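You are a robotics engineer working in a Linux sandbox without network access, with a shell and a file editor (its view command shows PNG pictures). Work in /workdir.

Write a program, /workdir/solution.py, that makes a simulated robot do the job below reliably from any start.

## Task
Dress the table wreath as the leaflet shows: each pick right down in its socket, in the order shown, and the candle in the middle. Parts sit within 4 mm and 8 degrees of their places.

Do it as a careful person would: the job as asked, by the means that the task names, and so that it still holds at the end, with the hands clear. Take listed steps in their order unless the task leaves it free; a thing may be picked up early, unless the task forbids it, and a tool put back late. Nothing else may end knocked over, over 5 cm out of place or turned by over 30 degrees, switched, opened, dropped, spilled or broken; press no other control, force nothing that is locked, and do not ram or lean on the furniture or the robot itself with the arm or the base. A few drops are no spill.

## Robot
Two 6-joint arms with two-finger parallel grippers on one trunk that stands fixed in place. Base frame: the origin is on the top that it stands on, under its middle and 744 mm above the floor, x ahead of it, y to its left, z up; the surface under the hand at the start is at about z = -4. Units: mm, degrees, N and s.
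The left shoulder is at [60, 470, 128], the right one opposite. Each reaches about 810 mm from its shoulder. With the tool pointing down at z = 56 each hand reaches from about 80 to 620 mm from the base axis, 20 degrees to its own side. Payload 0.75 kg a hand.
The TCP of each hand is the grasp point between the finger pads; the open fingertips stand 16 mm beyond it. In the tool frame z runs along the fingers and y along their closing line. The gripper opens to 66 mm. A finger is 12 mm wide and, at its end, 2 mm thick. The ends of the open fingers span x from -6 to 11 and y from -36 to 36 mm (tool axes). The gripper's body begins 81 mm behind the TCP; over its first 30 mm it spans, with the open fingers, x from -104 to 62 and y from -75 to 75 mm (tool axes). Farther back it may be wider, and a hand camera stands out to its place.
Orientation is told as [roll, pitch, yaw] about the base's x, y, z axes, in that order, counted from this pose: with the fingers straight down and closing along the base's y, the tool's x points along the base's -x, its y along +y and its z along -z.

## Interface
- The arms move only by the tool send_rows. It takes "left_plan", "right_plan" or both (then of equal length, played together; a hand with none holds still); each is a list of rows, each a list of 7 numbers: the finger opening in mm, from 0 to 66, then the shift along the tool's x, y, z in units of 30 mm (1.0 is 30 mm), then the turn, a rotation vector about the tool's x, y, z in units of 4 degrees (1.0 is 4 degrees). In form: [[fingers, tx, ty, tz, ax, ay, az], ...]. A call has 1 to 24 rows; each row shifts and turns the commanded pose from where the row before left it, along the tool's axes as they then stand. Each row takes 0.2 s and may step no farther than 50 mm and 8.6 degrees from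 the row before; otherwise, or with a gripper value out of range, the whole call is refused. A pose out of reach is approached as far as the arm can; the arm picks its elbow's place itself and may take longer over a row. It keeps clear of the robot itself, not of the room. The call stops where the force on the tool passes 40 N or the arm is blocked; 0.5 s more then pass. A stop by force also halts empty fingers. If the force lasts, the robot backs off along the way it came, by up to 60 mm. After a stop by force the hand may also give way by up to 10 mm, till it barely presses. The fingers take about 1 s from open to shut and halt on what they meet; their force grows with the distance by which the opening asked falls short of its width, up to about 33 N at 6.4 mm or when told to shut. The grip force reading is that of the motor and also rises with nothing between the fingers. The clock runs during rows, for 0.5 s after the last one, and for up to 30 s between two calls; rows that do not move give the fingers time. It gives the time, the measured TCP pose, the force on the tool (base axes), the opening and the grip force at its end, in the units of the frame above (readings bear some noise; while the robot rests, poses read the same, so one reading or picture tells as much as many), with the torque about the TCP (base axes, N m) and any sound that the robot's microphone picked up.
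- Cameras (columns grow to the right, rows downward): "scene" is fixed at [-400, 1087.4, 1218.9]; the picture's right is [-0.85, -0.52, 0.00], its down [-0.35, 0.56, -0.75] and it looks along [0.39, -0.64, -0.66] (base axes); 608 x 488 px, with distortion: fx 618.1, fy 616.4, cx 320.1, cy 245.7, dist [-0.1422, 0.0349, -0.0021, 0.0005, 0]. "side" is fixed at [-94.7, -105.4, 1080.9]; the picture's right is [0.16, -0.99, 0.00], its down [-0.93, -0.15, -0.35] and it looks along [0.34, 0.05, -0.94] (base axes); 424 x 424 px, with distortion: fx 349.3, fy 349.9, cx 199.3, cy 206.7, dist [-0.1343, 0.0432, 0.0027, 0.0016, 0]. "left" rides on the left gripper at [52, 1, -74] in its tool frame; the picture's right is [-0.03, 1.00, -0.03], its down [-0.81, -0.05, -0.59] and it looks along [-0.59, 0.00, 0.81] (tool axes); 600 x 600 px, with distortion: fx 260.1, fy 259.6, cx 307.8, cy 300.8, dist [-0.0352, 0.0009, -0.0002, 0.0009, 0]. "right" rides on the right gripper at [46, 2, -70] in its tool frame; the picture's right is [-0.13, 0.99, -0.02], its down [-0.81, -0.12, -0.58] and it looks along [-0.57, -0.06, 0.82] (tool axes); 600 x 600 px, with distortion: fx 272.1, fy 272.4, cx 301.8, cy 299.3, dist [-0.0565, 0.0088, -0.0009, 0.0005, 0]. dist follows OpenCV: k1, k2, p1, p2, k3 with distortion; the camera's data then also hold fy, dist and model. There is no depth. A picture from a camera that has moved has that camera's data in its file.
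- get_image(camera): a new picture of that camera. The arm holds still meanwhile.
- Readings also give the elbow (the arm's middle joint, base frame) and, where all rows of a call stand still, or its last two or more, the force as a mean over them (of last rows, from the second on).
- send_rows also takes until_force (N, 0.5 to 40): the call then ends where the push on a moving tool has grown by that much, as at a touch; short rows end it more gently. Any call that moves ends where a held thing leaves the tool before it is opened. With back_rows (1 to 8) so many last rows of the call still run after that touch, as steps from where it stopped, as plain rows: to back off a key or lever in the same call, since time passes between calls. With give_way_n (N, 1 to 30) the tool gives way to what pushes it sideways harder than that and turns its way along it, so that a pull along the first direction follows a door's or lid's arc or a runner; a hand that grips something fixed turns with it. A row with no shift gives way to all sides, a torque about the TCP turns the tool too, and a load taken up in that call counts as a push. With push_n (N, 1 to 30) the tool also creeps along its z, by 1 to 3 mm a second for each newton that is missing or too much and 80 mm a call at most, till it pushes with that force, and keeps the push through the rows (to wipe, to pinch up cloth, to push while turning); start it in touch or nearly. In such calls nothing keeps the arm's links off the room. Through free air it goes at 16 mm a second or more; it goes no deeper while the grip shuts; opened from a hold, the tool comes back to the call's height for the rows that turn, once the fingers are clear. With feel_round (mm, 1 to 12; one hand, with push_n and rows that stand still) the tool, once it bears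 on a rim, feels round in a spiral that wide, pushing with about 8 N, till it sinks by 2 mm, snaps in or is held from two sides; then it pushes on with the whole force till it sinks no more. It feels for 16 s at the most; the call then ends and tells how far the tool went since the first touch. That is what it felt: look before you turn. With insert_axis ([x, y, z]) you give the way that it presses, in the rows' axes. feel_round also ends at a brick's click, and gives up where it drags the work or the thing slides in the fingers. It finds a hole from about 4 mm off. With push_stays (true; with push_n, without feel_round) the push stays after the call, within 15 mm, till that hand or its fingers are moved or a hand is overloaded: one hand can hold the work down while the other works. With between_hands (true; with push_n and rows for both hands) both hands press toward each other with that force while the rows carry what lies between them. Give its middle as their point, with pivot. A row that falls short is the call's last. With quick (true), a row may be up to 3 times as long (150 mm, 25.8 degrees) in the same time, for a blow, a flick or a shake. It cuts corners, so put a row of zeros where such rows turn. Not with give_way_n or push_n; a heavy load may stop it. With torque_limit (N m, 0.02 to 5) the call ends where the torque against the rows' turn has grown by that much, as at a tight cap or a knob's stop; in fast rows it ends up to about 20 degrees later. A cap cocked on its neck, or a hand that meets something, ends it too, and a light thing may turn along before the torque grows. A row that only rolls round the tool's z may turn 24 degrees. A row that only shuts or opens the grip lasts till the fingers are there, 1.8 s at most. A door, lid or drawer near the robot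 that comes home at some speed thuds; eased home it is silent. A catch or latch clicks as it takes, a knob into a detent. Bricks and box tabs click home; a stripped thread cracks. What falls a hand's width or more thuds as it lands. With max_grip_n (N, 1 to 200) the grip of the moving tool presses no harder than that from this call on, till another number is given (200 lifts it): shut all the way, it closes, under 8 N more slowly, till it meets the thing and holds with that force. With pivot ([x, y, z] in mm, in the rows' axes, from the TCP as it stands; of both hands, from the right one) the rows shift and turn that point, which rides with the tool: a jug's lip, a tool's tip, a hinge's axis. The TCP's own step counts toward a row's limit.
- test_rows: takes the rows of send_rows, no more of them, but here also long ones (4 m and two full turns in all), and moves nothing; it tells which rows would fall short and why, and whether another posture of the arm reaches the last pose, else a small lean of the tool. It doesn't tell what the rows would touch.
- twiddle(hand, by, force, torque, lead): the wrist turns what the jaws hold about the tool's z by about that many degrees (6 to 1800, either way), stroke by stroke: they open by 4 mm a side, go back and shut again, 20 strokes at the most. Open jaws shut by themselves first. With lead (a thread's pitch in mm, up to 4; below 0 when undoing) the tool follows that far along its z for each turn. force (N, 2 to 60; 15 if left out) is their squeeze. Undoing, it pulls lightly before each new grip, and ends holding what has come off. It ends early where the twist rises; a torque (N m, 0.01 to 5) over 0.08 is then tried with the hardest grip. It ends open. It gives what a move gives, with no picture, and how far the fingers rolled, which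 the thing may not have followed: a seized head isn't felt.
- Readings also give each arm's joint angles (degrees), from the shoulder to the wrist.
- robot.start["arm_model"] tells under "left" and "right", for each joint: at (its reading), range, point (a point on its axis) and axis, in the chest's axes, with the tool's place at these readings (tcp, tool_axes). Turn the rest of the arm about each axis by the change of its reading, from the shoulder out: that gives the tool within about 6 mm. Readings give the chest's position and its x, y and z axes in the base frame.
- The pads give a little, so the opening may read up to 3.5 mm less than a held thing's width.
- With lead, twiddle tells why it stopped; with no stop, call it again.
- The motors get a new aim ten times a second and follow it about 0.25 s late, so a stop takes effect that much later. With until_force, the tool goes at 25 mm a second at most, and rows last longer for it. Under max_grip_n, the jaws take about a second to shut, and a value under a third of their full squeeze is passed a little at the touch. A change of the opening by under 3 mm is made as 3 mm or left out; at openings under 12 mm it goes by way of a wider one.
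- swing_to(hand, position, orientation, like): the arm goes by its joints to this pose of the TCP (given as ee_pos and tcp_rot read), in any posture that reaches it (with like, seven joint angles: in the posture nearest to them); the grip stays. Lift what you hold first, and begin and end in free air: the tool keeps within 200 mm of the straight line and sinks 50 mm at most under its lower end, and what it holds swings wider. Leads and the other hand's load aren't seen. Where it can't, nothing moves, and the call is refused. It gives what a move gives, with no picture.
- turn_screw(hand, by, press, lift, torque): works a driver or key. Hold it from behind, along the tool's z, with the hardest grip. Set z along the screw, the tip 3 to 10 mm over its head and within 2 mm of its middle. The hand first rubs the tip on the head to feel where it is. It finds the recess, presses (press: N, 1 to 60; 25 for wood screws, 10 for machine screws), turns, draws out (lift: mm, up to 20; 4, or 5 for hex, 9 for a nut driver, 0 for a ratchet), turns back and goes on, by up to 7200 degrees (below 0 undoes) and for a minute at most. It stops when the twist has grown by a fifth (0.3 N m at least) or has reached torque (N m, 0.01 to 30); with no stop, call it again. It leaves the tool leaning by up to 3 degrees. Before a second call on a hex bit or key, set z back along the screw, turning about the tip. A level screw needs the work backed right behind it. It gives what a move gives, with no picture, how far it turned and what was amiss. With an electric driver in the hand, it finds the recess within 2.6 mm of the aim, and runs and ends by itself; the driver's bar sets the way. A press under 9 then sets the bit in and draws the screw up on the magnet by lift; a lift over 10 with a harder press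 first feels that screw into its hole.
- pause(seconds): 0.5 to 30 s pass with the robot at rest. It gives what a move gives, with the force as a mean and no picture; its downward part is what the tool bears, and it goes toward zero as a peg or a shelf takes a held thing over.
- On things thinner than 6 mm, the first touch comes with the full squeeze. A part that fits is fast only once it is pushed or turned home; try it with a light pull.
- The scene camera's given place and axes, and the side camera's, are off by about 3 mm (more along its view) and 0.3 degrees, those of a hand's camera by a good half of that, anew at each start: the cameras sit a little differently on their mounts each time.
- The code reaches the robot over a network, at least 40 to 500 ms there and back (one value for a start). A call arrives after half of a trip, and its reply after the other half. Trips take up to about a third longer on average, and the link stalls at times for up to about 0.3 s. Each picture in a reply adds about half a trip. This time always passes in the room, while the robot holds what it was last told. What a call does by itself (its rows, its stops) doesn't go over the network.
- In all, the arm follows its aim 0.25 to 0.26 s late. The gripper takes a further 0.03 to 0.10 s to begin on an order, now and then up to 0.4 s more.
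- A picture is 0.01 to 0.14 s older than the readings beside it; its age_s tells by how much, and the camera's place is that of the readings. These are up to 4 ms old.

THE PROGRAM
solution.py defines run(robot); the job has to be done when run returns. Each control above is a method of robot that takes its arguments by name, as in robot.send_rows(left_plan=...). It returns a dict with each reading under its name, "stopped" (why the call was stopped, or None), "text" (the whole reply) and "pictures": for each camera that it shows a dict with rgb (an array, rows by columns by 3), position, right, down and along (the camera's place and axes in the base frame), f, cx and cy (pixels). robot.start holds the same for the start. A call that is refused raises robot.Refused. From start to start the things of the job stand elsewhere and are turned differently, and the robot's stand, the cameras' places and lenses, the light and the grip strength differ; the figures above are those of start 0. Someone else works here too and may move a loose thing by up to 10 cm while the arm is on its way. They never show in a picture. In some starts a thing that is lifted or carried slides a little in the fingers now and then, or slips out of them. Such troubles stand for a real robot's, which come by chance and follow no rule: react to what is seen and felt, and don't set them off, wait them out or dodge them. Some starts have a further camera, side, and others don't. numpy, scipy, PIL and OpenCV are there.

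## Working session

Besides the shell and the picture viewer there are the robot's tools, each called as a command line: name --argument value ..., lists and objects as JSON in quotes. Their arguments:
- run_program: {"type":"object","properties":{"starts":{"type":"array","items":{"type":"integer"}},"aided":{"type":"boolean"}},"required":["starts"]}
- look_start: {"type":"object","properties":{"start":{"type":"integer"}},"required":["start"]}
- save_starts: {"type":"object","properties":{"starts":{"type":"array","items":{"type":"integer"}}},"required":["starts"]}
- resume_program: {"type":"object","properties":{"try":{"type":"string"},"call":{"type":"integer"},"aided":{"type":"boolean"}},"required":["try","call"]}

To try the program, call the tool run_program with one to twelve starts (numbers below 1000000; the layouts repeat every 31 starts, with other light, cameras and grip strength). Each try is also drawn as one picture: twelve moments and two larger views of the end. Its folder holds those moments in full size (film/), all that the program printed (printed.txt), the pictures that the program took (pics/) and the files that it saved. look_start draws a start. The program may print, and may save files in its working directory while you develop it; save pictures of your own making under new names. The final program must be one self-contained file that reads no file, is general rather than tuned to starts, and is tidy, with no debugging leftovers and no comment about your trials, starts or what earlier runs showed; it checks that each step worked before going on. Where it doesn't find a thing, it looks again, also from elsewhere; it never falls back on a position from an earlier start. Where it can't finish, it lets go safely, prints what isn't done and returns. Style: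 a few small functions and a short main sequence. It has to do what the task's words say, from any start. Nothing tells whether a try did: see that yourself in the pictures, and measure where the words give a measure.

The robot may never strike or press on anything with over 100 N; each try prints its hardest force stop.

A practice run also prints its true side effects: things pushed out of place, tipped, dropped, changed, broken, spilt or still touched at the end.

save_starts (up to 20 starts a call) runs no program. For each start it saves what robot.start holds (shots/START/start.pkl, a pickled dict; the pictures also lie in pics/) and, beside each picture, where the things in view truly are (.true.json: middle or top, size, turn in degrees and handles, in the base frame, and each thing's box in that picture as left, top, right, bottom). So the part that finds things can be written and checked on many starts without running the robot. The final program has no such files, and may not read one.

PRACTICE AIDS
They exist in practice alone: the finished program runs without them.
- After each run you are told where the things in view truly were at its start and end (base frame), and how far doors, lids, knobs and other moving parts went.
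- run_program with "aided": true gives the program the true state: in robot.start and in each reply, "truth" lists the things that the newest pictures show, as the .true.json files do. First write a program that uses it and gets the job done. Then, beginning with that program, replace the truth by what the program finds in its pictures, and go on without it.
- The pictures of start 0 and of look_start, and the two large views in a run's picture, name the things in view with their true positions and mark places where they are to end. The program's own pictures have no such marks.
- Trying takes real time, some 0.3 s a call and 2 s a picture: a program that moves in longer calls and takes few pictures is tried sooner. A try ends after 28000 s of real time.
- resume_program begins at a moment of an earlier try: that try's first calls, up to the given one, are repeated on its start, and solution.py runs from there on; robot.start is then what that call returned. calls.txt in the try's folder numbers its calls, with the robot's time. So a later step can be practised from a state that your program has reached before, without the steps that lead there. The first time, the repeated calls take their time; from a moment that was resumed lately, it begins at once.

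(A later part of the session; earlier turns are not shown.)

```bash
cd /workdir && cat dev/src/40_wreath* dev/src/50_parts* dev/src/60_scene*
```

```text
# ---------------------------------------------------------------- the wreath, and calibration on its sockets

RING, BOARD_RADIUS, SOCKET_TOP, CUP_TOP, BOARD = 110.0, 145.0, 50.0, 37.0, 20.5
CUP = 12  # the sockets are places 0 to 11, counted anticlockwise


class Wreath:
    def __init__(self, values):
        self.values = np.array(values, float)
        self.middle, self.phase, self.scale = self.values[:3], self.values[3], self.values[4] / RING
        self.sockets = self.middle + self.values[4] * level(self.phase + 30 * np.arange(12))
        self.table = self.middle[2] - SOCKET_TOP * self.scale
        self.mouths = np.vstack([self.sockets, self.middle - (SOCKET_TOP - CUP_TOP) * self.scale * UP])
        self.seats = self.mouths * [1, 1, 0] + (self.table + BOARD * self.scale) * UP

    def moved(self, shift, angle):
        return Wreath(self.values + np.r_[shift[:2], 0, angle, 0])


def socket_spots(view, middle, reach):
    """Places level with a middle, and within reach of it, that look like empty sockets: dark green discs."""
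    points = patch(middle, reach)
    flat = view.sample(view.rgb, points)
    green = np.log((flat[..., 1] + 28) / (flat[..., 0] + 20))  # the black bore counts as green as the rim
    disc = np.float32(np.clip((8.5 - length(patch(0, 11))) / 2.5, 0, 1))
    likeness = np.pad(cv2.matchTemplate(green, disc, cv2.TM_CCOEFF_NORMED), 11)
    greener = cv2.filter2D(green, -1, disc / disc.sum() - (1 - disc) / (1 - disc).sum())
    spots = []
    for i, j in np.argwhere((likeness == cv2.dilate(likeness, np.ones((9, 9)))) & (likeness > 0.8) & (greener > 0.11)):
        before, after = likeness[[i - 1, i], [j, j - 1]], likeness[[i + 1, i], [j, j + 1]]
        spots.append(points[i, j] + np.r_[(after - before) / (4 * likeness[i, j] - 2 * (before + after) + 1e-9), 0])
    return np.reshape(spots, (-1, 3))


def match_sockets(spots, wreath, within):
    """The numbers of the sockets that have a spot within so many mm, and those spots."""
    gaps = length(wreath.sockets[:, None] - spots)
    numbers, chosen = np.nonzero(gaps == gaps.min(1, keepdims=True, initial=within))
    return numbers, spots[chosen]


def sight_sockets(view, wreath, within=7):
    numbers, spots = match_sockets(socket_spots(view, wreath.middle, 140 + within), wreath, within)
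    return view, numbers, view.project(spots)[0]


def guess_wreath(view):
    """The ring of twelve that takes in most of a picture's socket-like spots, or None."""
    spots = socket_spots(view, np.array([350, 0, SOCKET_TOP]), 340)
    flat = spots @ [1, 1j, 0]
    spokes = (flat[:, None] - flat) / (np.exp(2j * np.pi / 3) - 1)
    rings = [Wreath([middle.real, middle.imag, SOCKET_TOP, np.angle(spoke, deg=True), abs(spoke)])
             for middle, spoke in zip((flat - spokes).ravel(), spokes.ravel()) if 0.75 < abs(spoke) / RING < 1.3]
    counts = [len(match_sockets(spots, ring, 12)[0]) for ring in rings]
    return rings[np.argmax(counts)] if max(counts, default=0) >= 6 else None


def adjust(wreath, sightings):
    """Fit the wreath and the errors of the arms to sightings of sockets: (view, numbers, pixels)."""
    arms = list(dict.fromkeys(view.arm for view, _, _ in sightings))

    def misfit(x):
        for arm, error in zip(arms, x[5:].reshape(len(arms), -1)):
            arm.error = error * Arm.ERROR_SIZES
        for view, _, _ in sightings:
            view.place()
        sockets = Wreath(x[:5]).sockets
        off = np.concatenate([view.project(sockets[numbers])[0] - pixels for view, numbers, pixels in sightings])
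        return np.r_[(off / 0.5 / (1 + length(off)[:, None] ** 2) ** 0.35).ravel(), x[5:]]

    x = least_squares(misfit, np.r_[wreath.values, np.ravel([arm.error / Arm.ERROR_SIZES for arm in arms])],
                      max_nfev=30).x
    misfit(x)
    return Wreath(x[:5])


def combine(guesses, within):
    """Fit one wreath to pairs of a view and the wreath as that view puts it."""
    middle = np.median([ring.middle for _, ring in guesses], axis=0)
    wreath = min((ring for _, ring in guesses), key=lambda ring: length(ring.middle - middle))
    sightings = []
    for view, ring in guesses:
        view.place()
        _, numbers, pixels = sight_sockets(view, ring, within)
        if len(numbers) >= 4 and length(ring.middle - wreath.middle) < 80:
            sightings.append((view, (numbers + round((ring.phase - wreath.phase) / 30)) % 12, pixels))
    return adjust(wreath, sightings)


def calibrate(views):
    """Find the wreath, and calibrate the arms on it: first each by itself, then both together."""
    rings = {}
    for arm in dict.fromkeys(view.arm for view in views):
        guesses = [(view, ring) for view in views if view.arm is arm and (ring := guess_wreath(view))]
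        if len(guesses) < 2:
            raise Trouble("the wreath is not seen")
        rings[arm] = combine(guesses, 12)
    return combine([(view, rings[view.arm]) for view in views], 7)


def face_front(wreath, views):
    """The wreath with its first socket on the right, where the board's grain runs out."""
    points = patch(wreath.seats[CUP], 75, 2)
    board = abs(length(points - wreath.seats[CUP]) - 55) < 15
    grain = 0
    for view in views:
        if view.sample(view.clear, points).min() > 0.9:
            along_x, along_y = np.gradient(gaussian_filter(np.log(view.sample(view.rgb, points).sum(-1)), 1.5))
            grain += ((along_x + 1j * along_y)[board] ** 2).sum()
    right = np.angle(grain, deg=True) / 2 - 90
    print("grain", right)  #D
    return wreath.moved([0, 0], 30 * round((right - wreath.phase) / 30))


def follow(wreath, view, within):
    """The wreath as a view has it, going by the empty sockets in sight and most by the nearest."""
    spots = socket_spots(view, wreath.middle, 140 + within)
    if len(spots) == 0:
        return wreath
    numbers, spots = match_sockets(spots, wreath, within)
    if len(numbers) == 0:
        raise Trouble("the wreath is not where it was")
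    weights = (100 / length(spots - view.eye)) ** 6
    spokes, gaps = wreath.sockets[numbers] - wreath.middle, spots - wreath.sockets[numbers]
    spoke, gap = np.average(spokes, 0, weights), np.average(gaps, 0, weights)
    angle = weights @ np.cross(spokes - spoke, gaps - gap)[:, 2] / (weights @ length(spokes - spoke) ** 2 + 30)
    print("      follow", numbers, gap, round(np.degrees(angle), 2), length(gaps - gap - angle * np.cross(UP, spokes - spoke)))  #D
    return wreath.moved(gap - angle * np.cross(UP, spoke), np.degrees(angle))


def refind(wreath, views):
    """The wreath as new views have it, when it may have been moved and be partly dressed."""
    ground = patch(wreath.seats[CUP] - 10 * UP, 300, 2)
    outside = length(patch(0, 180, 2)) - BOARD_RADIUS * wreath.scale
    score = cv2.filter2D(np.minimum(vote(views, ground)[..., TABLE], 0.3), -1, np.sign(outside) * (abs(outside) < 12))
    wreath = wreath.moved(ground[np.unravel_index(score.argmax(), score.shape)] - wreath.middle, 0)
    spokes = np.vstack([socket_spots(view, wreath.middle, 145) for view in views]) - wreath.middle
    spokes = spokes[abs(length(spokes) - RING * wreath.scale) < 8]
    turned = np.angle(2 + np.exp(12j * np.radians(bearing(spokes) - wreath.phase)).sum(), deg=True) / 12
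    return wreath.moved([0, 0], turned)


# ---------------------------------------------------------------- the parts

# A body has a profile (heights over the part's foot, with radii), colours, and edges that are ragged by so much.
Body = namedtuple("Body", "profile colours ragged")
Kind = namedtuple("Kind", "name middle squeeze lying bodies")
PALE = [STRAW, YELLOW, WOOD]
PEG = Body([(0, 2.4), (1, 3), (34, 3)], PALE + [BROWN], 0.25)
PUMPKIN = Kind("pumpkin", 45, 14, 63, [
    Body([(33.2, 8), (35.2, 16), (39.8, 21), (45.2, 22.2), (50.6, 20.9), (55.6, 16), (57.6, 8)], [ORANGE], 0.6), PEG,
    Body([(56, 3.3), (66, 1.6)], [BROWN, ORANGE, WOOD], 0.6)])
GOURD = Kind("gourd", 46, 10, 65, [
    Body([(34, 8), (36.2, 15), (40.5, 20), (46, 21.3), (51.5, 20), (56.5, 15), (58.5, 8)], [WHITE], 0.6), PEG,
    Body([(57, 3.3), (69.5, 1.8)], PALE + [BROWN, TABLE], 0.6)])
CONE = Kind("pine cone", 56, 16, 76, [
    Body([(35, 7), (41, 15), (49, 18.7), (57, 19.3), (65, 17.5), (75, 12), (84.5, 3)], [BROWN], 1.2),
    PEG._replace(colours=PALE)])
HEATHER = Kind("heather", 77, 14, 80, [
    Body([(58, 8), (69, 12.2), (77, 14.6), (84, 16), (90, 12), (97, 4)], [PURPLE], 1.8),
    Body([(34.5, 7), (54, 7)], PALE, 0.6), PEG])
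CANDLE = Kind("candle", 40, 16, 0, [Body([(0, 22), (80, 22)], [STRAW, YELLOW], 0.3)])

# The leaflet: the order of the work, and what goes in each socket and in the cup.
KINDS = [PUMPKIN, CANDLE, GOURD, CONE, HEATHER]
PATTERN = [PUMPKIN, CONE, GOURD, HEATHER] * 3 + [CANDLE]


class Part:
    """A pick or the candle. Its frame has the origin at its foot and z along it."""

    def __init__(self, kind, scale, frame):
        self.kind, self.scale, self.frame = kind, scale, frame
        self.foot, self.axis = frame[:3, 3], frame[:3, 2]
        self.middle = self.foot + kind.middle * scale * self.axis

    def at(self, frame):
        return Part(self.kind, self.scale, frame)

    def about(self, middle, axis):
        return self.at(pose(pointing(axis), middle - self.kind.middle * self.scale * unit(axis)))

    def openings(self):
        """How far to open the fingers for this part: where there is room, and where there is little."""
        head = self.kind.bodies[0]
        return OPEN, min(OPEN, 8 + 2 * self.scale * (max(radius for _, radius in head.profile) + head.ragged))

    def cloud(self, count=24):
        """Points all over the part."""
        rings = [(z, np.interp(z, *np.transpose(body.profile)) + 2 * body.ragged) for body in self.kind.bodies
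                 for z in np.linspace(body.profile[0][0], body.profile[-1][0], count // 2)]
        return carry(self.frame, self.scale * lathe(rings, count))


def outline(view, part, body):
    """Points, about 2 mm apart, round a body's outline in a view, and the outward directions there."""
    points = carry(part.frame, part.scale * lathe(body.profile))
    local = (points - view.eye) @ pointing(part.middle - view.eye)
    hull = cv2.convexHull(np.float32(local[:, :2] / local[:, 2:]), returnPoints=False)[:, 0]
    hull = np.r_[hull, hull[0]]
    along = np.r_[0, length(np.diff(unit(local[hull]), axis=0)).cumsum()] * local[:, 2].mean()
    steps = np.linspace(0, along[-1], 8 + int(along[-1] / 2), endpoint=False)
    rim = np.column_stack([np.interp(steps, along, column) for column in points[hull].T])
    return rim, unit(np.cross(np.roll(rim, -1, 0) - np.roll(rim, 1, 0), rim - view.eye))


def edges(view, body, rim, out, reach):
    """How far outside an outline the picture has the body's edge, and how plain that edge is (0 to 1)."""
    points = rim[:, None] + np.linspace(-1.5, 1.5, 19)[:, None] * reach * out[:, None]
    tint, own = view.tint(points), view.sample(view.colour, points)[..., body.colours].sum(-1) / 255
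    inner, outer = tint[:, :4].mean(1, keepdims=True), tint[:, -4:].mean(1, keepdims=True)
    inside = np.clip(((tint - outer) * (inner - outer)).sum(-1) / (length(inner - outer) ** 2 + 1e-6), 0, 1)
    plain = own[:, :4].mean(1) * (1 - 0.3 * own[:, -4:].mean(1)) * contrast(inner, outer)[:, 0]
    return (inside - 0.5).sum(1) * reach / 6, plain


def evidence(view, part, scene, reach):
    """For each body's points in sight: the points, outward directions, gaps to the edge, plainness and precision."""
    blur, outlines = length(part.middle - view.eye) / 400, []
    for body in part.kind.bodies:
        rim, out = outline(view, part, body)
        near = min(max(reach, 3 * blur, 2.5 * body.ragged), 0.9 * max(r for _, r in body.profile))
        seen = (view.sample(view.clear, (rim + 1.5 * near * out)[None])[0] > 0.9) & (rim[:, 2] > scene.surface(rim) - 2)
        for other, outward in outlines:
            from_head = abs((rim - part.middle) @ part.axis)
            seen &= from_head > from_head.min() + 2
            if length(other.mean(0) - view.eye) < length(rim.mean(0) - view.eye):
                seen &= ((rim[:, None] - other) * outward).sum(-1).max(1) > 1.5
        outlines.append((rim, out))
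        gap, plain = edges(view, body, rim, out, near)
        plain /= 1 + (2 * gap / near) ** 2
        yield rim[seen], out[seen], gap[seen], plain[seen], np.hypot(body.ragged, blur)


def fit(part, views, scene, reaches=(6, 5, 4, 3, 2, 2), trust=(30, 40)):
    """Settle a part on its outline in the views, held near where it was by trust (mm, degrees).

    Returns the part and the plainness of each point of its outlines."""
    first = part
    for reach in reaches:
        rows = [np.column_stack([np.eye(6), np.r_[first.middle - part.middle, np.cross(part.axis, first.axis)]])
                / np.repeat([trust[0], np.radians(trust[1])], 3)[:, None]]
        found = [found for view in views for found in evidence(view, part, scene, reach)]
        for rim, out, gap, plain, precision in found:
            rows.append(np.column_stack([out, np.cross(rim - part.middle, out), gap]) * plain[:, None] / precision / 2)
        rows = np.vstack(rows)
        step = np.linalg.lstsq(rows[:, :6], rows[:, 6], rcond=None)[0]
        part = part.about(part.middle + step[:3], part.axis + np.cross(step[3:], part.axis))
    return part, np.concatenate([[0]] + [plain for *_, plain, _ in found])


def likely_axes(part, views, axes, count):
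    """Those of the axes, well apart, along which the views show a peg or stem from the part's middle."""
    frames = pose(pointing(axes), part.middle - part.kind.middle * part.scale * axes)
    head, *shafts = part.kind.bodies
    score = 3 * vote(views, carry(frames, part.scale * lathe(head.profile, 8)))[..., head.colours].sum(-1).mean(-1)
    for body in shafts:
        (low, _), *_, (high, radius) = np.multiply(body.profile, part.scale)
        line = carry(frames, np.arange(low + 2, high, 3)[:, None] * UP)
        for view in views:
            aside = unit(np.cross(axes[:, None], line - view.eye)) * (radius + 3)
            left, middle, right = (view.tint(line + side * aside) for side in (-1, 0, 1))
            own = view.sample(view.colour, line)[..., body.colours].sum(-1) / 255
            score += (own * np.minimum(contrast(middle, left), contrast(middle, right))).sum(-1) / 10 / len(views)
    for _ in range(count):
        yield axes[score.argmax()]
        score[angle_between(axes, axes[score.argmax()]) < 20] = -1


def likelihood(part, scene):
    """A weight for a pose: upright is usual, and a part neither floats nor reaches into the table."""
    cloud = part.cloud()
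    if (cloud[:, 2] - scene.surface(cloud)).min() > 6 or cloud[:, 2].min() < scene.table - 10:
        return 0.5
    return np.interp(angle_between(part.axis, UP), [15, 30, 120, 150], [1.35, 1, 1, 0.7])


def recognise(part, views, scene):
    """The pose of a part of which only the rough middle is known, and how well the views bear it out."""
    views = [view for view in views if view.sample(view.clear, patch(part.middle, 15, 15)).min() > 0.9]
    views = sorted(views, key=lambda view: length(view.eye - part.middle))[:5]
    if len(views) < 2:
        return part, 0
    standing = part.at(pose(np.eye(3), np.r_[part.middle[:2], scene.surface(part.middle)]))
    results = [fit(part, views, scene), fit(standing, views, scene)]
    axes = unit(RANDOM.normal(size=(3000, 3)))
    axes = axes[axes[:, 2] > -0.1] if part.kind is CANDLE else axes
    for middle in (part.middle, results[0][0].middle):
        for axis in likely_axes(part.about(middle, UP), views, axes, 2):
            results.append(fit(part.about(middle, axis), views, scene))
    part, plain = max(results, key=lambda result: (result[1] - 0.25).sum() * likelihood(result[0], scene))
    return part, plain.mean()


# ---------------------------------------------------------------- the scene

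CELL = 5
HOLDER = np.array([206, 136, 27])
WREATH_PROFILE = [(27, CUP_TOP), (28, BOARD), (84, BOARD), (86, 38), (98, SOCKET_TOP), (122, SOCKET_TOP), (134, 38),
                  (136, BOARD), (BOARD_RADIUS, BOARD), (BOARD_RADIUS + 1, 0)]
# Where the left hand looks from (x, y, z, heading, lean); the right hand mirrors it.
SURVEY = np.array([(300, 370, 330, -90, 0), (420, 380, 280, -40, 0), (380, 260, 310, 0, 8), (320, 280, 300, 70, 0),
                   (170, 220, 330, 10, 0), (250, 80, 220, -20, 18), (300, 50, 230, -65, 0), (370, 90, 220, -135, 18),
                   (290, 160, 300, -90, 0), (140, 210, 290, -175, 0), (30, 220, 290, -80, 0)])


def best_boxes(score, ground, size, bearings, count):
    """Frames of the boxes of this size that hold the most score, with the least round them."""
    cells = patch(0, CELL * (max(size) // 8 + 4), CELL)
    fits = []
    for angle in bearings:
        beyond = (abs(cells @ turn("z", angle))[..., :2] - np.divide(size, 2)).max(-1)
        box, rim = beyond < 0, abs(beyond - 8) < 8
        fits.append(cv2.filter2D(score, -1, box / box.sum() - 0.6 * rim / rim.sum(), borderType=cv2.BORDER_CONSTANT))
    fits, frames = np.array(fits), []
    for _ in range(count):
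        k, i, j = np.unravel_index(fits.argmax(), fits.shape)
        frames.append(pose(turn("z", bearings[k]), ground[i, j]))
        fits[:, length(ground - ground[i, j]) < max(size)] = -1
    return frames


class Scene:
    """What stands where on the table."""

    def __init__(self, wreath, views, last_seen=()):
        self.wreath, self.scale, self.table = wreath, wreath.scale, wreath.table
        ground = patch(np.array([320, 0, self.table]), 640, CELL)[36:-36]
        low, high = vote(views, ground), vote(views, ground + HOLDER[2] * self.scale * UP)
        green = np.uint8(gaussian_filter(low[..., TABLE], 2) > 0.6)
        top = cv2.fillConvexPoly(green, cv2.convexHull(cv2.findNonZero(green)), 1)
        away = length((ground - wreath.middle)[..., :2]) > 150 * self.scale
        paper = (low[..., WHITE] + 0.7 * low[..., PALE].sum(-1) - low[..., TABLE]) * top
        paper[ground[..., 0] < wreath.middle[0] + 50] = -1
        leaflet, = best_boxes(paper * away, ground, (70, 420), np.arange(-30, 31, 2), 1)
        wall = ground[(cv2.dilate(top, None) > top) & (ground[..., 0] > leaflet[0, 3])]
        tent = leaflet_points(leaflet, views)
        self.fixtures = np.vstack([tent, robot_points({view.arm for view in views})]
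                                  + [wall[::3] + z * UP for z in range(0, 600, 20)])
        top = (cv2.erode(top, np.ones((7, 7))) > 0) & (cKDTree(tent[:, :2]).query(ground[..., :2])[0] > 14)
        wood = (1 - high[..., TABLE] - high[..., GREY] + high[..., WOOD]) * top * away
        self.holders = best_boxes(wood, ground, HOLDER[:2] * self.scale, np.arange(0, 180, 3), 2)
        self.parts = search(views, self, ground, top, last_seen)
        self.bare = ground[cv2.erode(np.uint8(gaussian_filter(low[..., TABLE], 1) > 0.6), np.ones((11, 11))) > 0]

    def surface(self, points):
        """The height of the table, holder or wreath under these points."""
        radius = length((points - self.wreath.middle)[..., :2]) / self.scale
        height = np.interp(radius, *np.transpose(WREATH_PROFILE))
        for holder in self.holders:
            inside = (abs((points - holder[:3, 3]) @ holder[:3, :2]) < HOLDER[:2] * self.scale / 2 + 2).all(-1)
            height = np.where(inside, HOLDER[2], height)
        return self.table + height * self.scale

    def obstacles(self, but=None):
        """A search tree of points on everything that stands on the table, but for one part."""
        ground = patch(self.wreath.middle * [1, 1, 0], 560, 4).reshape(-1, 3)
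        ground[:, 2] = self.surface(ground)
        return cKDTree(np.vstack([ground[ground[:, 2] > self.table + 1], self.fixtures]
                                 + [part.cloud() for part in self.parts if part is not but]))

    def place_of(self, part):
        """The number of the place in which a part sits as the leaflet shows, or None."""
        gaps = length(self.wreath.seats + part.kind.middle * self.scale * UP - part.middle)
        number = gaps.argmin()
        sunk = abs(part.foot[2] - self.wreath.seats[number, 2]) < 4.5
        return number if PATTERN[number] is part.kind and gaps[number] < 14 and sunk and part.axis[2] > 0.94 else None

    def empty(self, kind):
        taken = [self.place_of(part) for part in self.parts]
        return [number for number, wanted in enumerate(PATTERN) if wanted is kind and number not in taken]

    def missing(self):
        """The kinds that still have empty places, in the leaflet's order."""
        return [kind for kind in KINDS if self.empty(kind)]

    def loose(self, kind):
        return [part for part in self.parts if part.kind is kind and self.place_of(part) is None]


def leaflet_points(frame, views):
    """Points on the leaflet, a paper tent whose front foot runs along the near side of a box's frame."""
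    across = np.arange(-260, 261, 2)
    beyond = across[vote(views, carry(frame, grid([-32], across, [15]))[None])[0, :, TABLE] > 0.6]
    right, left = beyond[beyond < -160].max(initial=-260), beyond[beyond > 160].min(initial=260)
    half = 0.235 * (left - right)
    tent = grid(np.linspace(-half, half, 81), np.linspace(right - 4, left + 4, 50), [0])
    return carry(frame, tent + [half - 39, 0, 0] + 2.8 * (half - abs(tent[:, :1])) * UP)


def robot_points(arms):
    """Points on the robot's mast and the arms' bases."""
    mast = lathe([(z, np.interp(z, [35, 40, 200, 300], [54, 40, 40, 70])) for z in range(0, 700, 10)])
    base = np.vstack([lathe([(z, 66) for z in range(10, 170, 10)]),
                      grid(np.arange(-190, 103, 4), np.arange(-100, 101, 4), [10])])
    return np.vstack([mast] + [base + arm.shoulder * [1, 1, 0] for arm in arms])


def distinct(found, least):
    """Of pairs of a part and its plainness, the parts that are at least so plain: the plainest first, each once."""
    parts = []
    for part, plain in sorted(found, key=lambda result: -result[1]):
        if plain > least and all(length(part.middle - other.middle) > 28 for other in parts):
            parts.append(part)
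    return parts


def search(views, scene, ground, allowed, last_seen):
    """The parts that the views show: where they were last seen, or anywhere over the allowed ground."""
    places = np.float32([ground + height * UP for height in range(12, 112, CELL)])
    shares = np.array([np.float16(vote(views, layer)) for layer in places])
    heights, parts = places[..., 2] - scene.surface(ground), []
    for kind in KINDS:
        share = np.float32(shares[..., kind.bodies[0].colours])
        share = share.sum(-1) ** 3 + share[..., -1] ** 3
        width = 2.4 if kind is CANDLE else 1.6
        score = gaussian_filter(share, width) - gaussian_filter(share, (width, 5, 5))
        score *= allowed & (heights > 8) & (heights < kind.middle * scene.scale + 15)
        model = Part(kind, scene.scale, pose(np.eye(3), scene.wreath.seats[CUP]))
        guesses = [part for part in last_seen if part.kind is kind] + [model] * (kind is CANDLE)
        found = [recognise(guess, views, scene) for guess in guesses]
        while len(found) < 16 and len(distinct(found, 0.55)) < PATTERN.count(kind):
            place = places[np.unravel_index(score.argmax(), score.shape)]
            found.append(recognise(model.about(place, UP), views, scene))
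            score[length((places - place) * [1, 1, 0.6]) < 32] = 0
        print("  found", kind.name, [(p.middle.round().tolist(), int(angle_between(p.axis, UP)), round(float(b), 2)) for p, b in found if p in distinct(found, 0.25)])  #D
        parts += distinct(found, 0.28)[:PATTERN.count(kind)]
    return parts


def survey(arms, before):
    """Look the table over with both hands. With no scene from before, calibrate them too."""
    views = []
    for arm in arms:
        arm.grip(OPEN)
        jitter = RANDOM.uniform(-1, 1, SURVEY.shape) * [15, 15, 0, 10, 0]
        for x, y, z, heading, lean in (SURVEY + jitter) * [1, arm.side, 1, arm.side, 1]:
            arm.sweep(np.clip(arm.joints(leaning((x, y, z), heading, lean)), *JOINT_RANGE))
            views.append(arm.look())
        arm.sweep(REST)
    wreath = before.wreath if before else calibrate(views)
    for view in views:
        view.place()
        view.classify(wreath.table)
    return Scene(refind(wreath, views), views, before.parts) if before else Scene(face_front(wreath, views), views)
```

```bash
cd /workdir && cat dev/src/70_plan* dev/src/80_skills* dev/src/90_main*
```

```text
# ---------------------------------------------------------------- planning

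Move = namedtuple("Move", "cost arm part grip opening place rests")
SPINS, FINE_SPINS = np.arange(0, 360, 15), np.arange(0, 360, 5)
EASY, NEVER = 50, 1e6  # costs


def hand_balls(opening):
    """Balls (x, y, z, radius) that fill the hand; the large ones include a margin."""
    balls = [(50, 0, -80, 20), (35, 0, -102, 22), (-10, 0, -118, 34), (-92, 0, -117, 37), (-62, 0, -117, 34),
             (0, 0, -160, 42), (0, 0, -205, 46)] + [(x, y, -89, 19) for x in (-19, 1) for y in range(-66, 67, 22)]
    for z in (15, 10, 3, -6, -17, -30, -46, -64):
        thick, low, high = (np.interp(z, FINGER[:, 0], column) for column in FINGER.T[1:])
        balls += [(x, side * (opening + thick) / 2, z, 0.58 * thick) for side in (1, -1)
                  for x in np.linspace(low + thick / 2, high - thick / 2, 3 if z > 0 else 2)]
    return np.array(balls, float)


def along_tool(tool, by):
    return shifted(tool, by * tool[..., :3, 2])


class Room:
    """The room that the scene, but for one part, leaves to a hand that is opened so far."""

    def __init__(self, scene, opening=OPEN, but=None):
        self.tree, self.table, self.balls = scene.obstacles(but), scene.table, hand_balls(opening)

    def gaps(self, arm, q):
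        """The room round each ball of the hand and forearm, for many postures."""
        elbow, wrist, tool = arm.true_links(q)
        centres = np.concatenate([carry(tool, self.balls[:, :3]), np.linspace(elbow, wrist, 6, axis=-2)], -2)
        nearest = self.tree.query(centres, eps=0.03, distance_upper_bound=75)[0]
        return np.minimum(nearest, centres[..., 2] - self.table) - np.r_[self.balls[:, 3], [44] * 6]

    def cost(self, arm, stages):
        """How cramped it is for the arm to take each of many tool poses through some stages; NEVER if it can't."""
        tools = np.reshape(stages, (len(stages), -1, 4, 4))
        postures = arm.joints(tools)
        spare, swing = slack(postures).min(0), np.ptp(postures, axis=0).max(-1)
        cost = np.where((spare > 1) & (swing < 45), 4 * np.exp(-abs(spare) / 7) + swing / 20, NEVER)
        cost += 20 * np.exp(-length(postures[..., None, :] - arm.shunned).min(0) / 20).sum(-1)
        for q in postures:
            if (fine := cost < NEVER).any():
                gaps = self.gaps(arm, q[fine])
                cost[fine] += np.where(gaps.min(-1) > 0.5, 1.5 * np.exp(-abs(gaps) / 3).sum(-1), NEVER)
                cost[fine] += 40 * np.exp(-berth(q[fine]) / 4)
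        return cost.reshape(np.shape(stages)[1:-2])

    def taking_cost(self, arm, tools):
        """The cost of coming to tool poses along the fingers and leaving them upward, or the other way round."""
        return self.cost(arm, [along_tool(tools, -back) for back in (0, 15, 35, 60)]
                         + [shifted(tools, up * UP) for up in (20, 50)])


def hold_point(part):
    return (62 if part.kind is CANDLE else part.kind.middle) * part.scale * UP


def placing_grips(part):
    """Tool poses in a part's frame (styles x spins) that let the camera see its foot, and what each costs."""
    lean, back = grid([27, 33, 39, 46, 54, 62], [1, 6]).T[..., None]
    return along_tool(leaning(hold_point(part), SPINS, lean), -back[..., None]), abs(lean - 34) / 8 + back / 3


def any_grips(part):
    """Batches of tool poses in a part's frame that come at it from above at random, and what each costs."""
    heading, lean, spin, back = RANDOM.uniform(0, [360, 60, 360, 8], (300, 12, 4)).T
    grips = pose(part.frame[:3, :3].T @ turn("ZYZ", heading, 180 - lean, spin), hold_point(part))
    skew = abs(90 - angle_between(grips[..., :3, 1], UP))
    peg_in_way = (skew > (8 if part.kind is CANDLE else 50)) | (grips[..., 2, :3] @ [-0.55, 0, 0.83] > 0.92)
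    return along_tool(grips, -back[..., None]), skew ** 2 / 100 + back / 2 + NEVER * peg_in_way


def leaving_poses(frames, grip, spins=SPINS):
    """Tool poses (frames x spins) that hold a part, with a grip, in each of its frames."""
    return frames[..., None, :, :] @ pose(turn("z", spins), [0, 0, 0]) @ grip


def release_frames(scene, places):
    return pose(np.eye(3), scene.wreath.seats[places] + np.where(np.equal(places, CUP), 3, 8)[..., None] * UP)


def resting_frames(scene, part, count):
    """Ways to lay a part down on bare table, well away from everything."""
    spots = scene.bare[(abs(scene.bare[:, :2] - [290, 0]) < [190, 450]).all(-1)]
    room = np.minimum(scene.obstacles(but=part).query(spots + 20 * UP)[0], 90)
    spots = spots[RANDOM.choice(len(spots), count, p=room ** 8 / (room ** 8).sum())]
    tilts = part.kind.lying * RANDOM.choice([0.7, 0.85, 1, 1, 1, 1.15, 1.3], count)
    axes = turn("ZY", RANDOM.uniform(0, 360, count), tilts)[..., 2]
    parts = [part.about(spot, axis) for spot, axis in zip(spots, axes)]
    return np.array([shifted(laid.frame, (scene.table + 1 - laid.cloud()[:, 2].min()) * UP) for laid in parts])


def toppling(part, frames):
    """The cost of letting a part go in frames, other than those in which it stands or lies by itself."""
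    tilt = angle_between(frames[..., :3, 2], UP)
    return np.minimum(tilt, abs(tilt - part.kind.lying)) / 2


def options(arms, scene, part, frames, grips, opening):
    """For each of the frames to leave a part in, the cheapest move that does so."""
    best = [Move(NEVER, None, part, None, opening, None, frame[None]) for frame in frames]
    room, (styles, fuss) = Room(scene, opening, but=part), grips(part)
    for arm in arms:
        for style, costs in zip(styles, room.taking_cost(arm, part.frame @ styles) + fuss + (OPEN - opening) / 4):
            if costs.min() < max(move.cost for move in best):
                grip = style[costs.argmin()]
                for k, cost in enumerate(costs.min() + room.taking_cost(arm, leaving_poses(frames, grip)).min(-1)):
                    if cost < best[k].cost:
                        best[k] = best[k]._replace(cost=cost, arm=arm, grip=grip)
    return best


def price(move):
    return move.cost


def detours(arms, scene, part, goals):
    """Some moves that lay a part down so that a fresh grip takes it to one of its goals."""
    rests, moves = resting_frames(scene, part, 40), []
    for move in sorted((move for opening in part.openings()
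                        for move in options(arms, scene, part, rests, any_grips, opening)), key=price):
        if move.cost < NEVER and len(moves) < 10:
            onward = min(map(price, options(arms, scene, part.at(move.rests[0]), goals, placing_grips, OPEN)))
            if onward < EASY / 2:
                moves.append(move._replace(cost=EASY + move.cost + onward + toppling(part, move.rests[0])))
    return moves


def plan(arms, scene, kind):
    """The next move for a kind of part: to its place, or else to where it can be gripped afresh."""
    parts, places = scene.loose(kind), scene.empty(kind)
    if not parts:
        raise Trouble(f"no loose {kind.name} is seen")
    goals = release_frames(scene, places)
    table = [[min(pair, key=price) for pair in zip(*(options(arms, scene, part, goals, placing_grips, opening)
                                                     for opening in part.openings()))] for part in parts]
    costs = [list(map(price, row)) for row in table]
    print("  costs", np.minimum(costs, 999).round(1).tolist())  #D
    moves = [table[i][j]._replace(place=places[j]) for i, j in zip(*linear_sum_assignment(costs))]
    for tries, part in enumerate(parts * 4):
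        if min(map(price, moves)) > EASY * (1 + tries):
            moves += detours(arms, scene, part, goals)
    if min(map(price, moves)) >= NEVER:
        raise Trouble(f"there is no way to take a {kind.name} to its place")
    return min(moves, key=price)


def travel(arm, goal, scene):
    """Swing the arm to a posture, by a way that keeps it and what it holds clear of everything."""
    room = Room(scene, arm.opening)
    if arm.held:
        room.balls = np.vstack([room.balls, np.insert(arm.held.cloud(6), 3, 4, axis=1)])
    wanted = min(room.gaps(arm, np.array([arm.q, goal])).min() - 2, 20)
    routes = []
    for attempt in range(120):
        raised = [arm.q, goal] - np.array([0, 8, 1, 0, 0, 0]) * min(attempt, 3)
        stops = raised + RANDOM.normal(size=(2, 6)) * np.clip(attempt - 3, 0, 40) / 2
        stops[:, 2] = np.minimum(stops[:, 2], 130)  # folded farther, the hand comes near the shoulder
        stops = [arm.q, *np.clip(stops, *JOINT_RANGE), goal] if attempt else [arm.q, goal]
        path = np.vstack([np.linspace(a, b, 2 + int(abs(b - a).max() / 2)) for a, b in zip(stops, stops[1:])])
        far = np.minimum(abs(path - arm.q).max(-1), abs(path - goal).max(-1))
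        outreach = length(links(path)[1][:, :2]) - 20  # rows can't take the wrist over the shoulder
        gaps = np.minimum(room.gaps(arm, path).min(-1), outreach)
        routes.append(((gaps - np.minimum(wanted + far, 25)).min(), stops[1:]))
        if routes[-1][0] > 0:
            break
    spare, stops = max(routes, key=lambda route: route[0])
    if attempt > 3: print("      route", attempt, round(spare, 1), round(wanted, 1))  #D
    if spare < -12:
        raise Trouble("the way is not clear")
    arm.sweep(*stops)


# ---------------------------------------------------------------- handling

def look(arm, scene):
    return arm.look().classify(scene.table)


def side_look(arm, scene, part, tool):
    """A close picture of a part from another side than a tool pose will see it from."""
    heading, lean, back = grid(SPINS, [0, 15, 30], [90, 130, 180]).T
    tools = along_tool(leaning(part.middle, heading, lean), -back[:, None])
    apart = angle_between((tools @ arm.eye())[:, :3, 3] - part.middle, (tool @ arm.eye())[:3, 3] - part.middle)
    cost = Room(scene).cost(arm, [tools, shifted(tools, -20 * UP)])
    travel(arm, arm.joints(tools[np.argmin(cost + abs(apart - 50) / 5 + back / 40)]), scene)
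    arm.grip(OPEN)
    return look(arm, scene)


def regrip(arm, scene, part, move):
    """The best tool pose for taking a part as it is now seen, near the one that was planned."""
    planned = move.part.frame @ move.grip
    tools = leaving_poses(part.frame, move.grip, FINE_SPINS)
    change = np.degrees(Rotation.from_matrix(tools[:, :3, :3] @ planned[:3, :3].T).magnitude())
    cost = Room(scene, move.opening, but=part).taking_cost(arm, tools) + change / 10
    return tools[cost.argmin()] if cost.min() < EASY + 2 * move.cost and change[cost.argmin()] < 35 else None


def take(scene, move):
    """Look closely at a part, grip it and lift it. Returns False if it lies so that the plan won't do."""
    arm, part, tool = move.arm, move.part, move.part.frame @ move.grip
    views = [side_look(arm, scene, part, along_tool(tool, -60))]
    arm.grip(move.opening)
    travel(arm, arm.joints(along_tool(tool, -60)), scene)
    views.append(look(arm, scene))
    part, plain = recognise(part, views, scene)
    print("    close", part.middle - move.part.middle, part.axis, round(plain, 2), check(part, scene))  #D
    if plain < 0.4:
        raise Trouble(f"the {part.kind.name} is not where it was")
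    scene.parts[scene.parts.index(move.part)] = part
    tool = regrip(arm, scene, part, move)
    if tool is None or scene.place_of(part) is not None:
        return False
    arm.run_in(tool, TCP, np.outer([-40, -22, -8, -2], tool[:3, 2]))
    seen, plain = fit(part, [look(arm, scene)], scene, trust=(2, 3))
    print("    at", (seen.middle - part.middle) @ tool[:3, :3], round(plain.mean(), 2))  #D
    arm.step(TCP, tool[:3, 3] + seen.middle - part.middle)
    arm.grip(0, part.kind.squeeze)
    print("    gripped", arm.opening / scene.scale)  #D
    if arm.opening < EMPTY:
        raise Trouble(f"the {part.kind.name} was missed")
    scene.parts.remove(part)
    held = seen.at(np.linalg.inv(arm.tool()) @ seen.frame)
    arm.held = held.about(held.middle * [1, 0, 1], held.axis)
    arm.glide(50 * UP)
    return True


def measure(view, scene, spread):
    """How the part really sits in the hand, if within so many degrees of how it was, and how plain that is."""
    held = view.arm.held
    part = held.at(view.tool @ held.frame)
    starts = [part]
    if spread:
        part = fit(part, [view], scene, (8, 6, 4, 3), (3, 2))[0]
        axes = unit(part.axis + RANDOM.uniform(-1, 1, (1500, 3)) * np.radians(spread))
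        starts += [part.about(part.middle, axis) for axis in likely_axes(part, [view], axes, 1)]
    part, plain = max((fit(start, [view], scene, (4, 3, 2, 1.5, 1.2, 1.2), (1.5, 6)) for start in starts),
                      key=lambda result: (result[1] - 0.25).sum())
    now = part.at(np.linalg.inv(view.tool) @ part.frame)
    print("      held", now.middle, now.foot, "moved", now.foot - held.foot, round(plain.mean(), 2), check(part, scene)); dump(view, part)  #D
    return now, plain.mean()


def has_slid(view, scene, doubt):
    now, plain = measure(view, scene, 0)
    return plain < doubt or length(now.middle - view.arm.held.middle) > 2 or length(now.foot - view.arm.held.foot) > 6


def inspect(arm, scene, toward):
    """Hold the part with bare table behind its foot, on the way to a posture, and measure it."""
    q = np.clip((arm.q + toward) / 2 + RANDOM.normal(size=(6000, 6)) * [25, 20, 25, 25, 25, 50], *JOINT_RANGE)
    tools = arm.tool(q)
    eye, foot = (tools @ arm.eye())[:, :3, 3], (tools @ arm.held.frame)[:, :3, 3]
    ray = unit(foot - eye)
    behind = foot + ray * (scene.table - foot[:, 2:]) / np.minimum(ray[:, 2:], -0.01)
    good = (cKDTree(scene.bare).query(behind)[0] < CELL) & (abs(foot[:, 2] - scene.table - 110) < 60) & (slack(q) > 3)
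    good &= (foot[:, 0] > 110) & (ray[:, 2] < -0.6) & ((tools @ arm.held.frame)[:, 2, 2] > 0.5)
    q, room = q[good], Room(scene)
    sight = room.tree.query(np.linspace(foot[good], behind[good], 10))[0].min(0)
    score = np.minimum(sight, 55) + 3 * np.minimum(room.gaps(arm, q).min(-1), 25)
    score -= length(q - toward) / 8 + length(q - arm.q) / 10 + room.cost(arm, [tools[good]])
    travel(arm, q[score.argmax()], scene)
    held, plain = measure(look(arm, scene), scene, 25)
    if plain < 0.25:
        raise Trouble(f"the {held.kind.name} is not seen in the hand")
    arm.held = held


def leaving_pose(arm, scene, frames):
    """The best tool pose for leaving the held part in one of these frames."""
    tools = leaving_poses(frames, np.linalg.inv(arm.held.frame), FINE_SPINS).reshape(-1, 4, 4)
    cost = Room(scene, np.mean(arm.held.openings())).taking_cost(arm, tools)
    cost += toppling(arm.held, tools @ arm.held.frame)
    if cost.min() >= NEVER:
        raise Trouble(f"the {arm.held.kind.name} sits badly in the hand")
    return tools[cost.argmin()]


def lower(arm, point, goal, depths):
    """Take a point on the hand down past a goal by these steps, until it is held up. Returns the depth reached."""
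    for depth in depths:
        off = arm.step(point, goal - depth * UP, free=False)
        if off[2] > 2.5:
            arm.step(point, goal - depth * UP + off, free=False)  # stop pressing
            break
    return depth - off[2]


def insert(arm, scene, place):
    """Put the foot of the held part into its socket or the cup. Where it lands on the rim, look and aim again."""
    low = 0
    for attempt, doubt in enumerate(np.linspace(0.3, 0.1, 8)):
        inspect(arm, scene, arm.joints(leaving_pose(arm, scene, release_frames(scene, [place]))))
        goal = release_frames(scene, [place])
        tool, depth = leaving_pose(arm, scene, goal), scene.wreath.mouths[place, 2] - goal[0, 2, 3]
        travel(arm, arm.joints(shifted(tool, (depth + 36) * UP)), scene)
        arm.run_in(tool, arm.held.foot, np.outer(depth + np.array([28, 22, 17]), UP))
        view = look(arm, scene)
        scene.wreath = follow(scene.wreath, view, 15)
        if has_slid(view, scene, doubt):
            continue
        mouth = scene.wreath.mouths[place]
        mouth = mouth + (mouth - view.eye) * low / (view.eye - mouth)[2] + 0.3 * attempt * level(137.0 * attempt)
        for height in (13, 9.5, 6.5, 4.5, 3.5, 2.5):
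            if length(arm.step(arm.held.foot, mouth + height * UP)[:2]) < 0.5 and height < 5:
                break
        reached = lower(arm, arm.held.foot, mouth, np.linspace(0, depth, 8))
        if reached > 8 and not has_slid(look(arm, scene), scene, doubt):
            return
        print("      RETRY", round(reached, 1), "view", unit(mouth - view.eye).round(2).tolist()); dump(look(arm, scene), arm.held.at(arm.tool() @ arm.held.frame), mouth)  #D
        if reached < 5:
            low = np.clip(low + reached - 0.5, -4, 4)
        arm.glide((reached + 30) * UP)
    raise Trouble(f"the {arm.held.kind.name} does not go in")


def let_go(arm, scene, part):
    """Open the hand, draw it back and note where the part has come to rest. Returns it, and how plain that is."""
    arm.grip(np.mean(part.openings()))
    arm.glide(-55 * arm.tool()[:3, 2])
    seen, plain = fit(part, [look(arm, scene)], scene, trust=(2, 6))
    print("    left", seen.middle - part.middle, seen.axis, round(plain.mean(), 2), check(seen, scene))  #D
    scene.parts.append(seen)
    return seen, plain.mean()


def lay_down(arm, scene, frames):
    """Leave the held part on the table, in one of these frames."""
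    tool = leaving_pose(arm, scene, frames)
    travel(arm, arm.joints(shifted(tool, 45 * UP)), scene)
    arm.run_in(tool, TCP, np.outer([25, 12, 6], UP))
    lower(arm, TCP, tool[:3, 3], [-3, 0])
    let_go(arm, scene, arm.held.at(tool @ arm.held.frame))


def put_in(arm, scene, place):
    """Leave the held part in a socket or the cup, and check that it sits there."""
    insert(arm, scene, place)
    part, plain = let_go(arm, scene, arm.held.at(pose(np.eye(3), scene.wreath.seats[place])))
    if plain < 0.3 or scene.place_of(part) != place:
        raise Trouble(f"the {part.kind.name} is not right down in its place")


# ---------------------------------------------------------------- the job

def park(arm, scene):
    if abs(arm.q - REST).max() > 5:
        travel(arm, REST, scene)


def withdraw(arm, scene):
    """Lay down what the hand still holds, open it and bring it clear."""
    if arm.held and arm.opening > EMPTY:
        with suppress(Trouble):
            arm.glide(25 * UP)
        lay_down(arm, scene, resting_frames(scene, arm.held, 40))
    elif arm.held or arm.tool()[2, 3] < scene.table + 120:
        arm.grip(arm.fingers or min(arm.opening + 12, OPEN))
        with suppress(Trouble):
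            arm.glide(-30 * arm.tool()[:3, 2])
    park(arm, scene)


def dress(arms, scene):
    """Put the parts in their places, in the leaflet's order."""
    for _ in range(30):
        if not scene.missing():
            break
        move = plan(arms, scene, scene.missing()[0])
        print(f"MOVE {move.part.kind.name} {move.arm.name} -> {move.place} lean {angle_between(move.grip[:3, 2], -UP):.0f} cost {move.cost:.0f} call {len(REC.log)}")  #D
        for arm in arms:
            if arm is not move.arm:
                park(arm, scene)
        if take(scene, move):
            lay_down(move.arm, scene, move.rests) if move.place is None else put_in(move.arm, scene, move.place)


def run(robot):
    arms, scene = [Arm(robot, name) for name in ("left", "right")], None
    undone = "the table could not be looked over"
    for rounds_left in range(24, 0, -1):
        try:
            for arm in arms:
                withdraw(arm, scene) if scene else arm.sweep(REST)
            scene = survey(arms, scene)
            undone = ", ".join(f"{len(scene.empty(kind))} x {kind.name}" for kind in scene.missing())
            if not undone or rounds_left < 4:
                break
            dress(arms, scene)
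        except Trouble as trouble:
            print("TROUBLE", len(REC.log), trouble)  #D
            print(f"Trouble: {trouble}.")
            for arm in arms:
                arm.shunned = np.vstack([arm.shunned, arm.q])
    print(f"Not done: {undone}." if undone else "Done: the wreath is dressed.")
```

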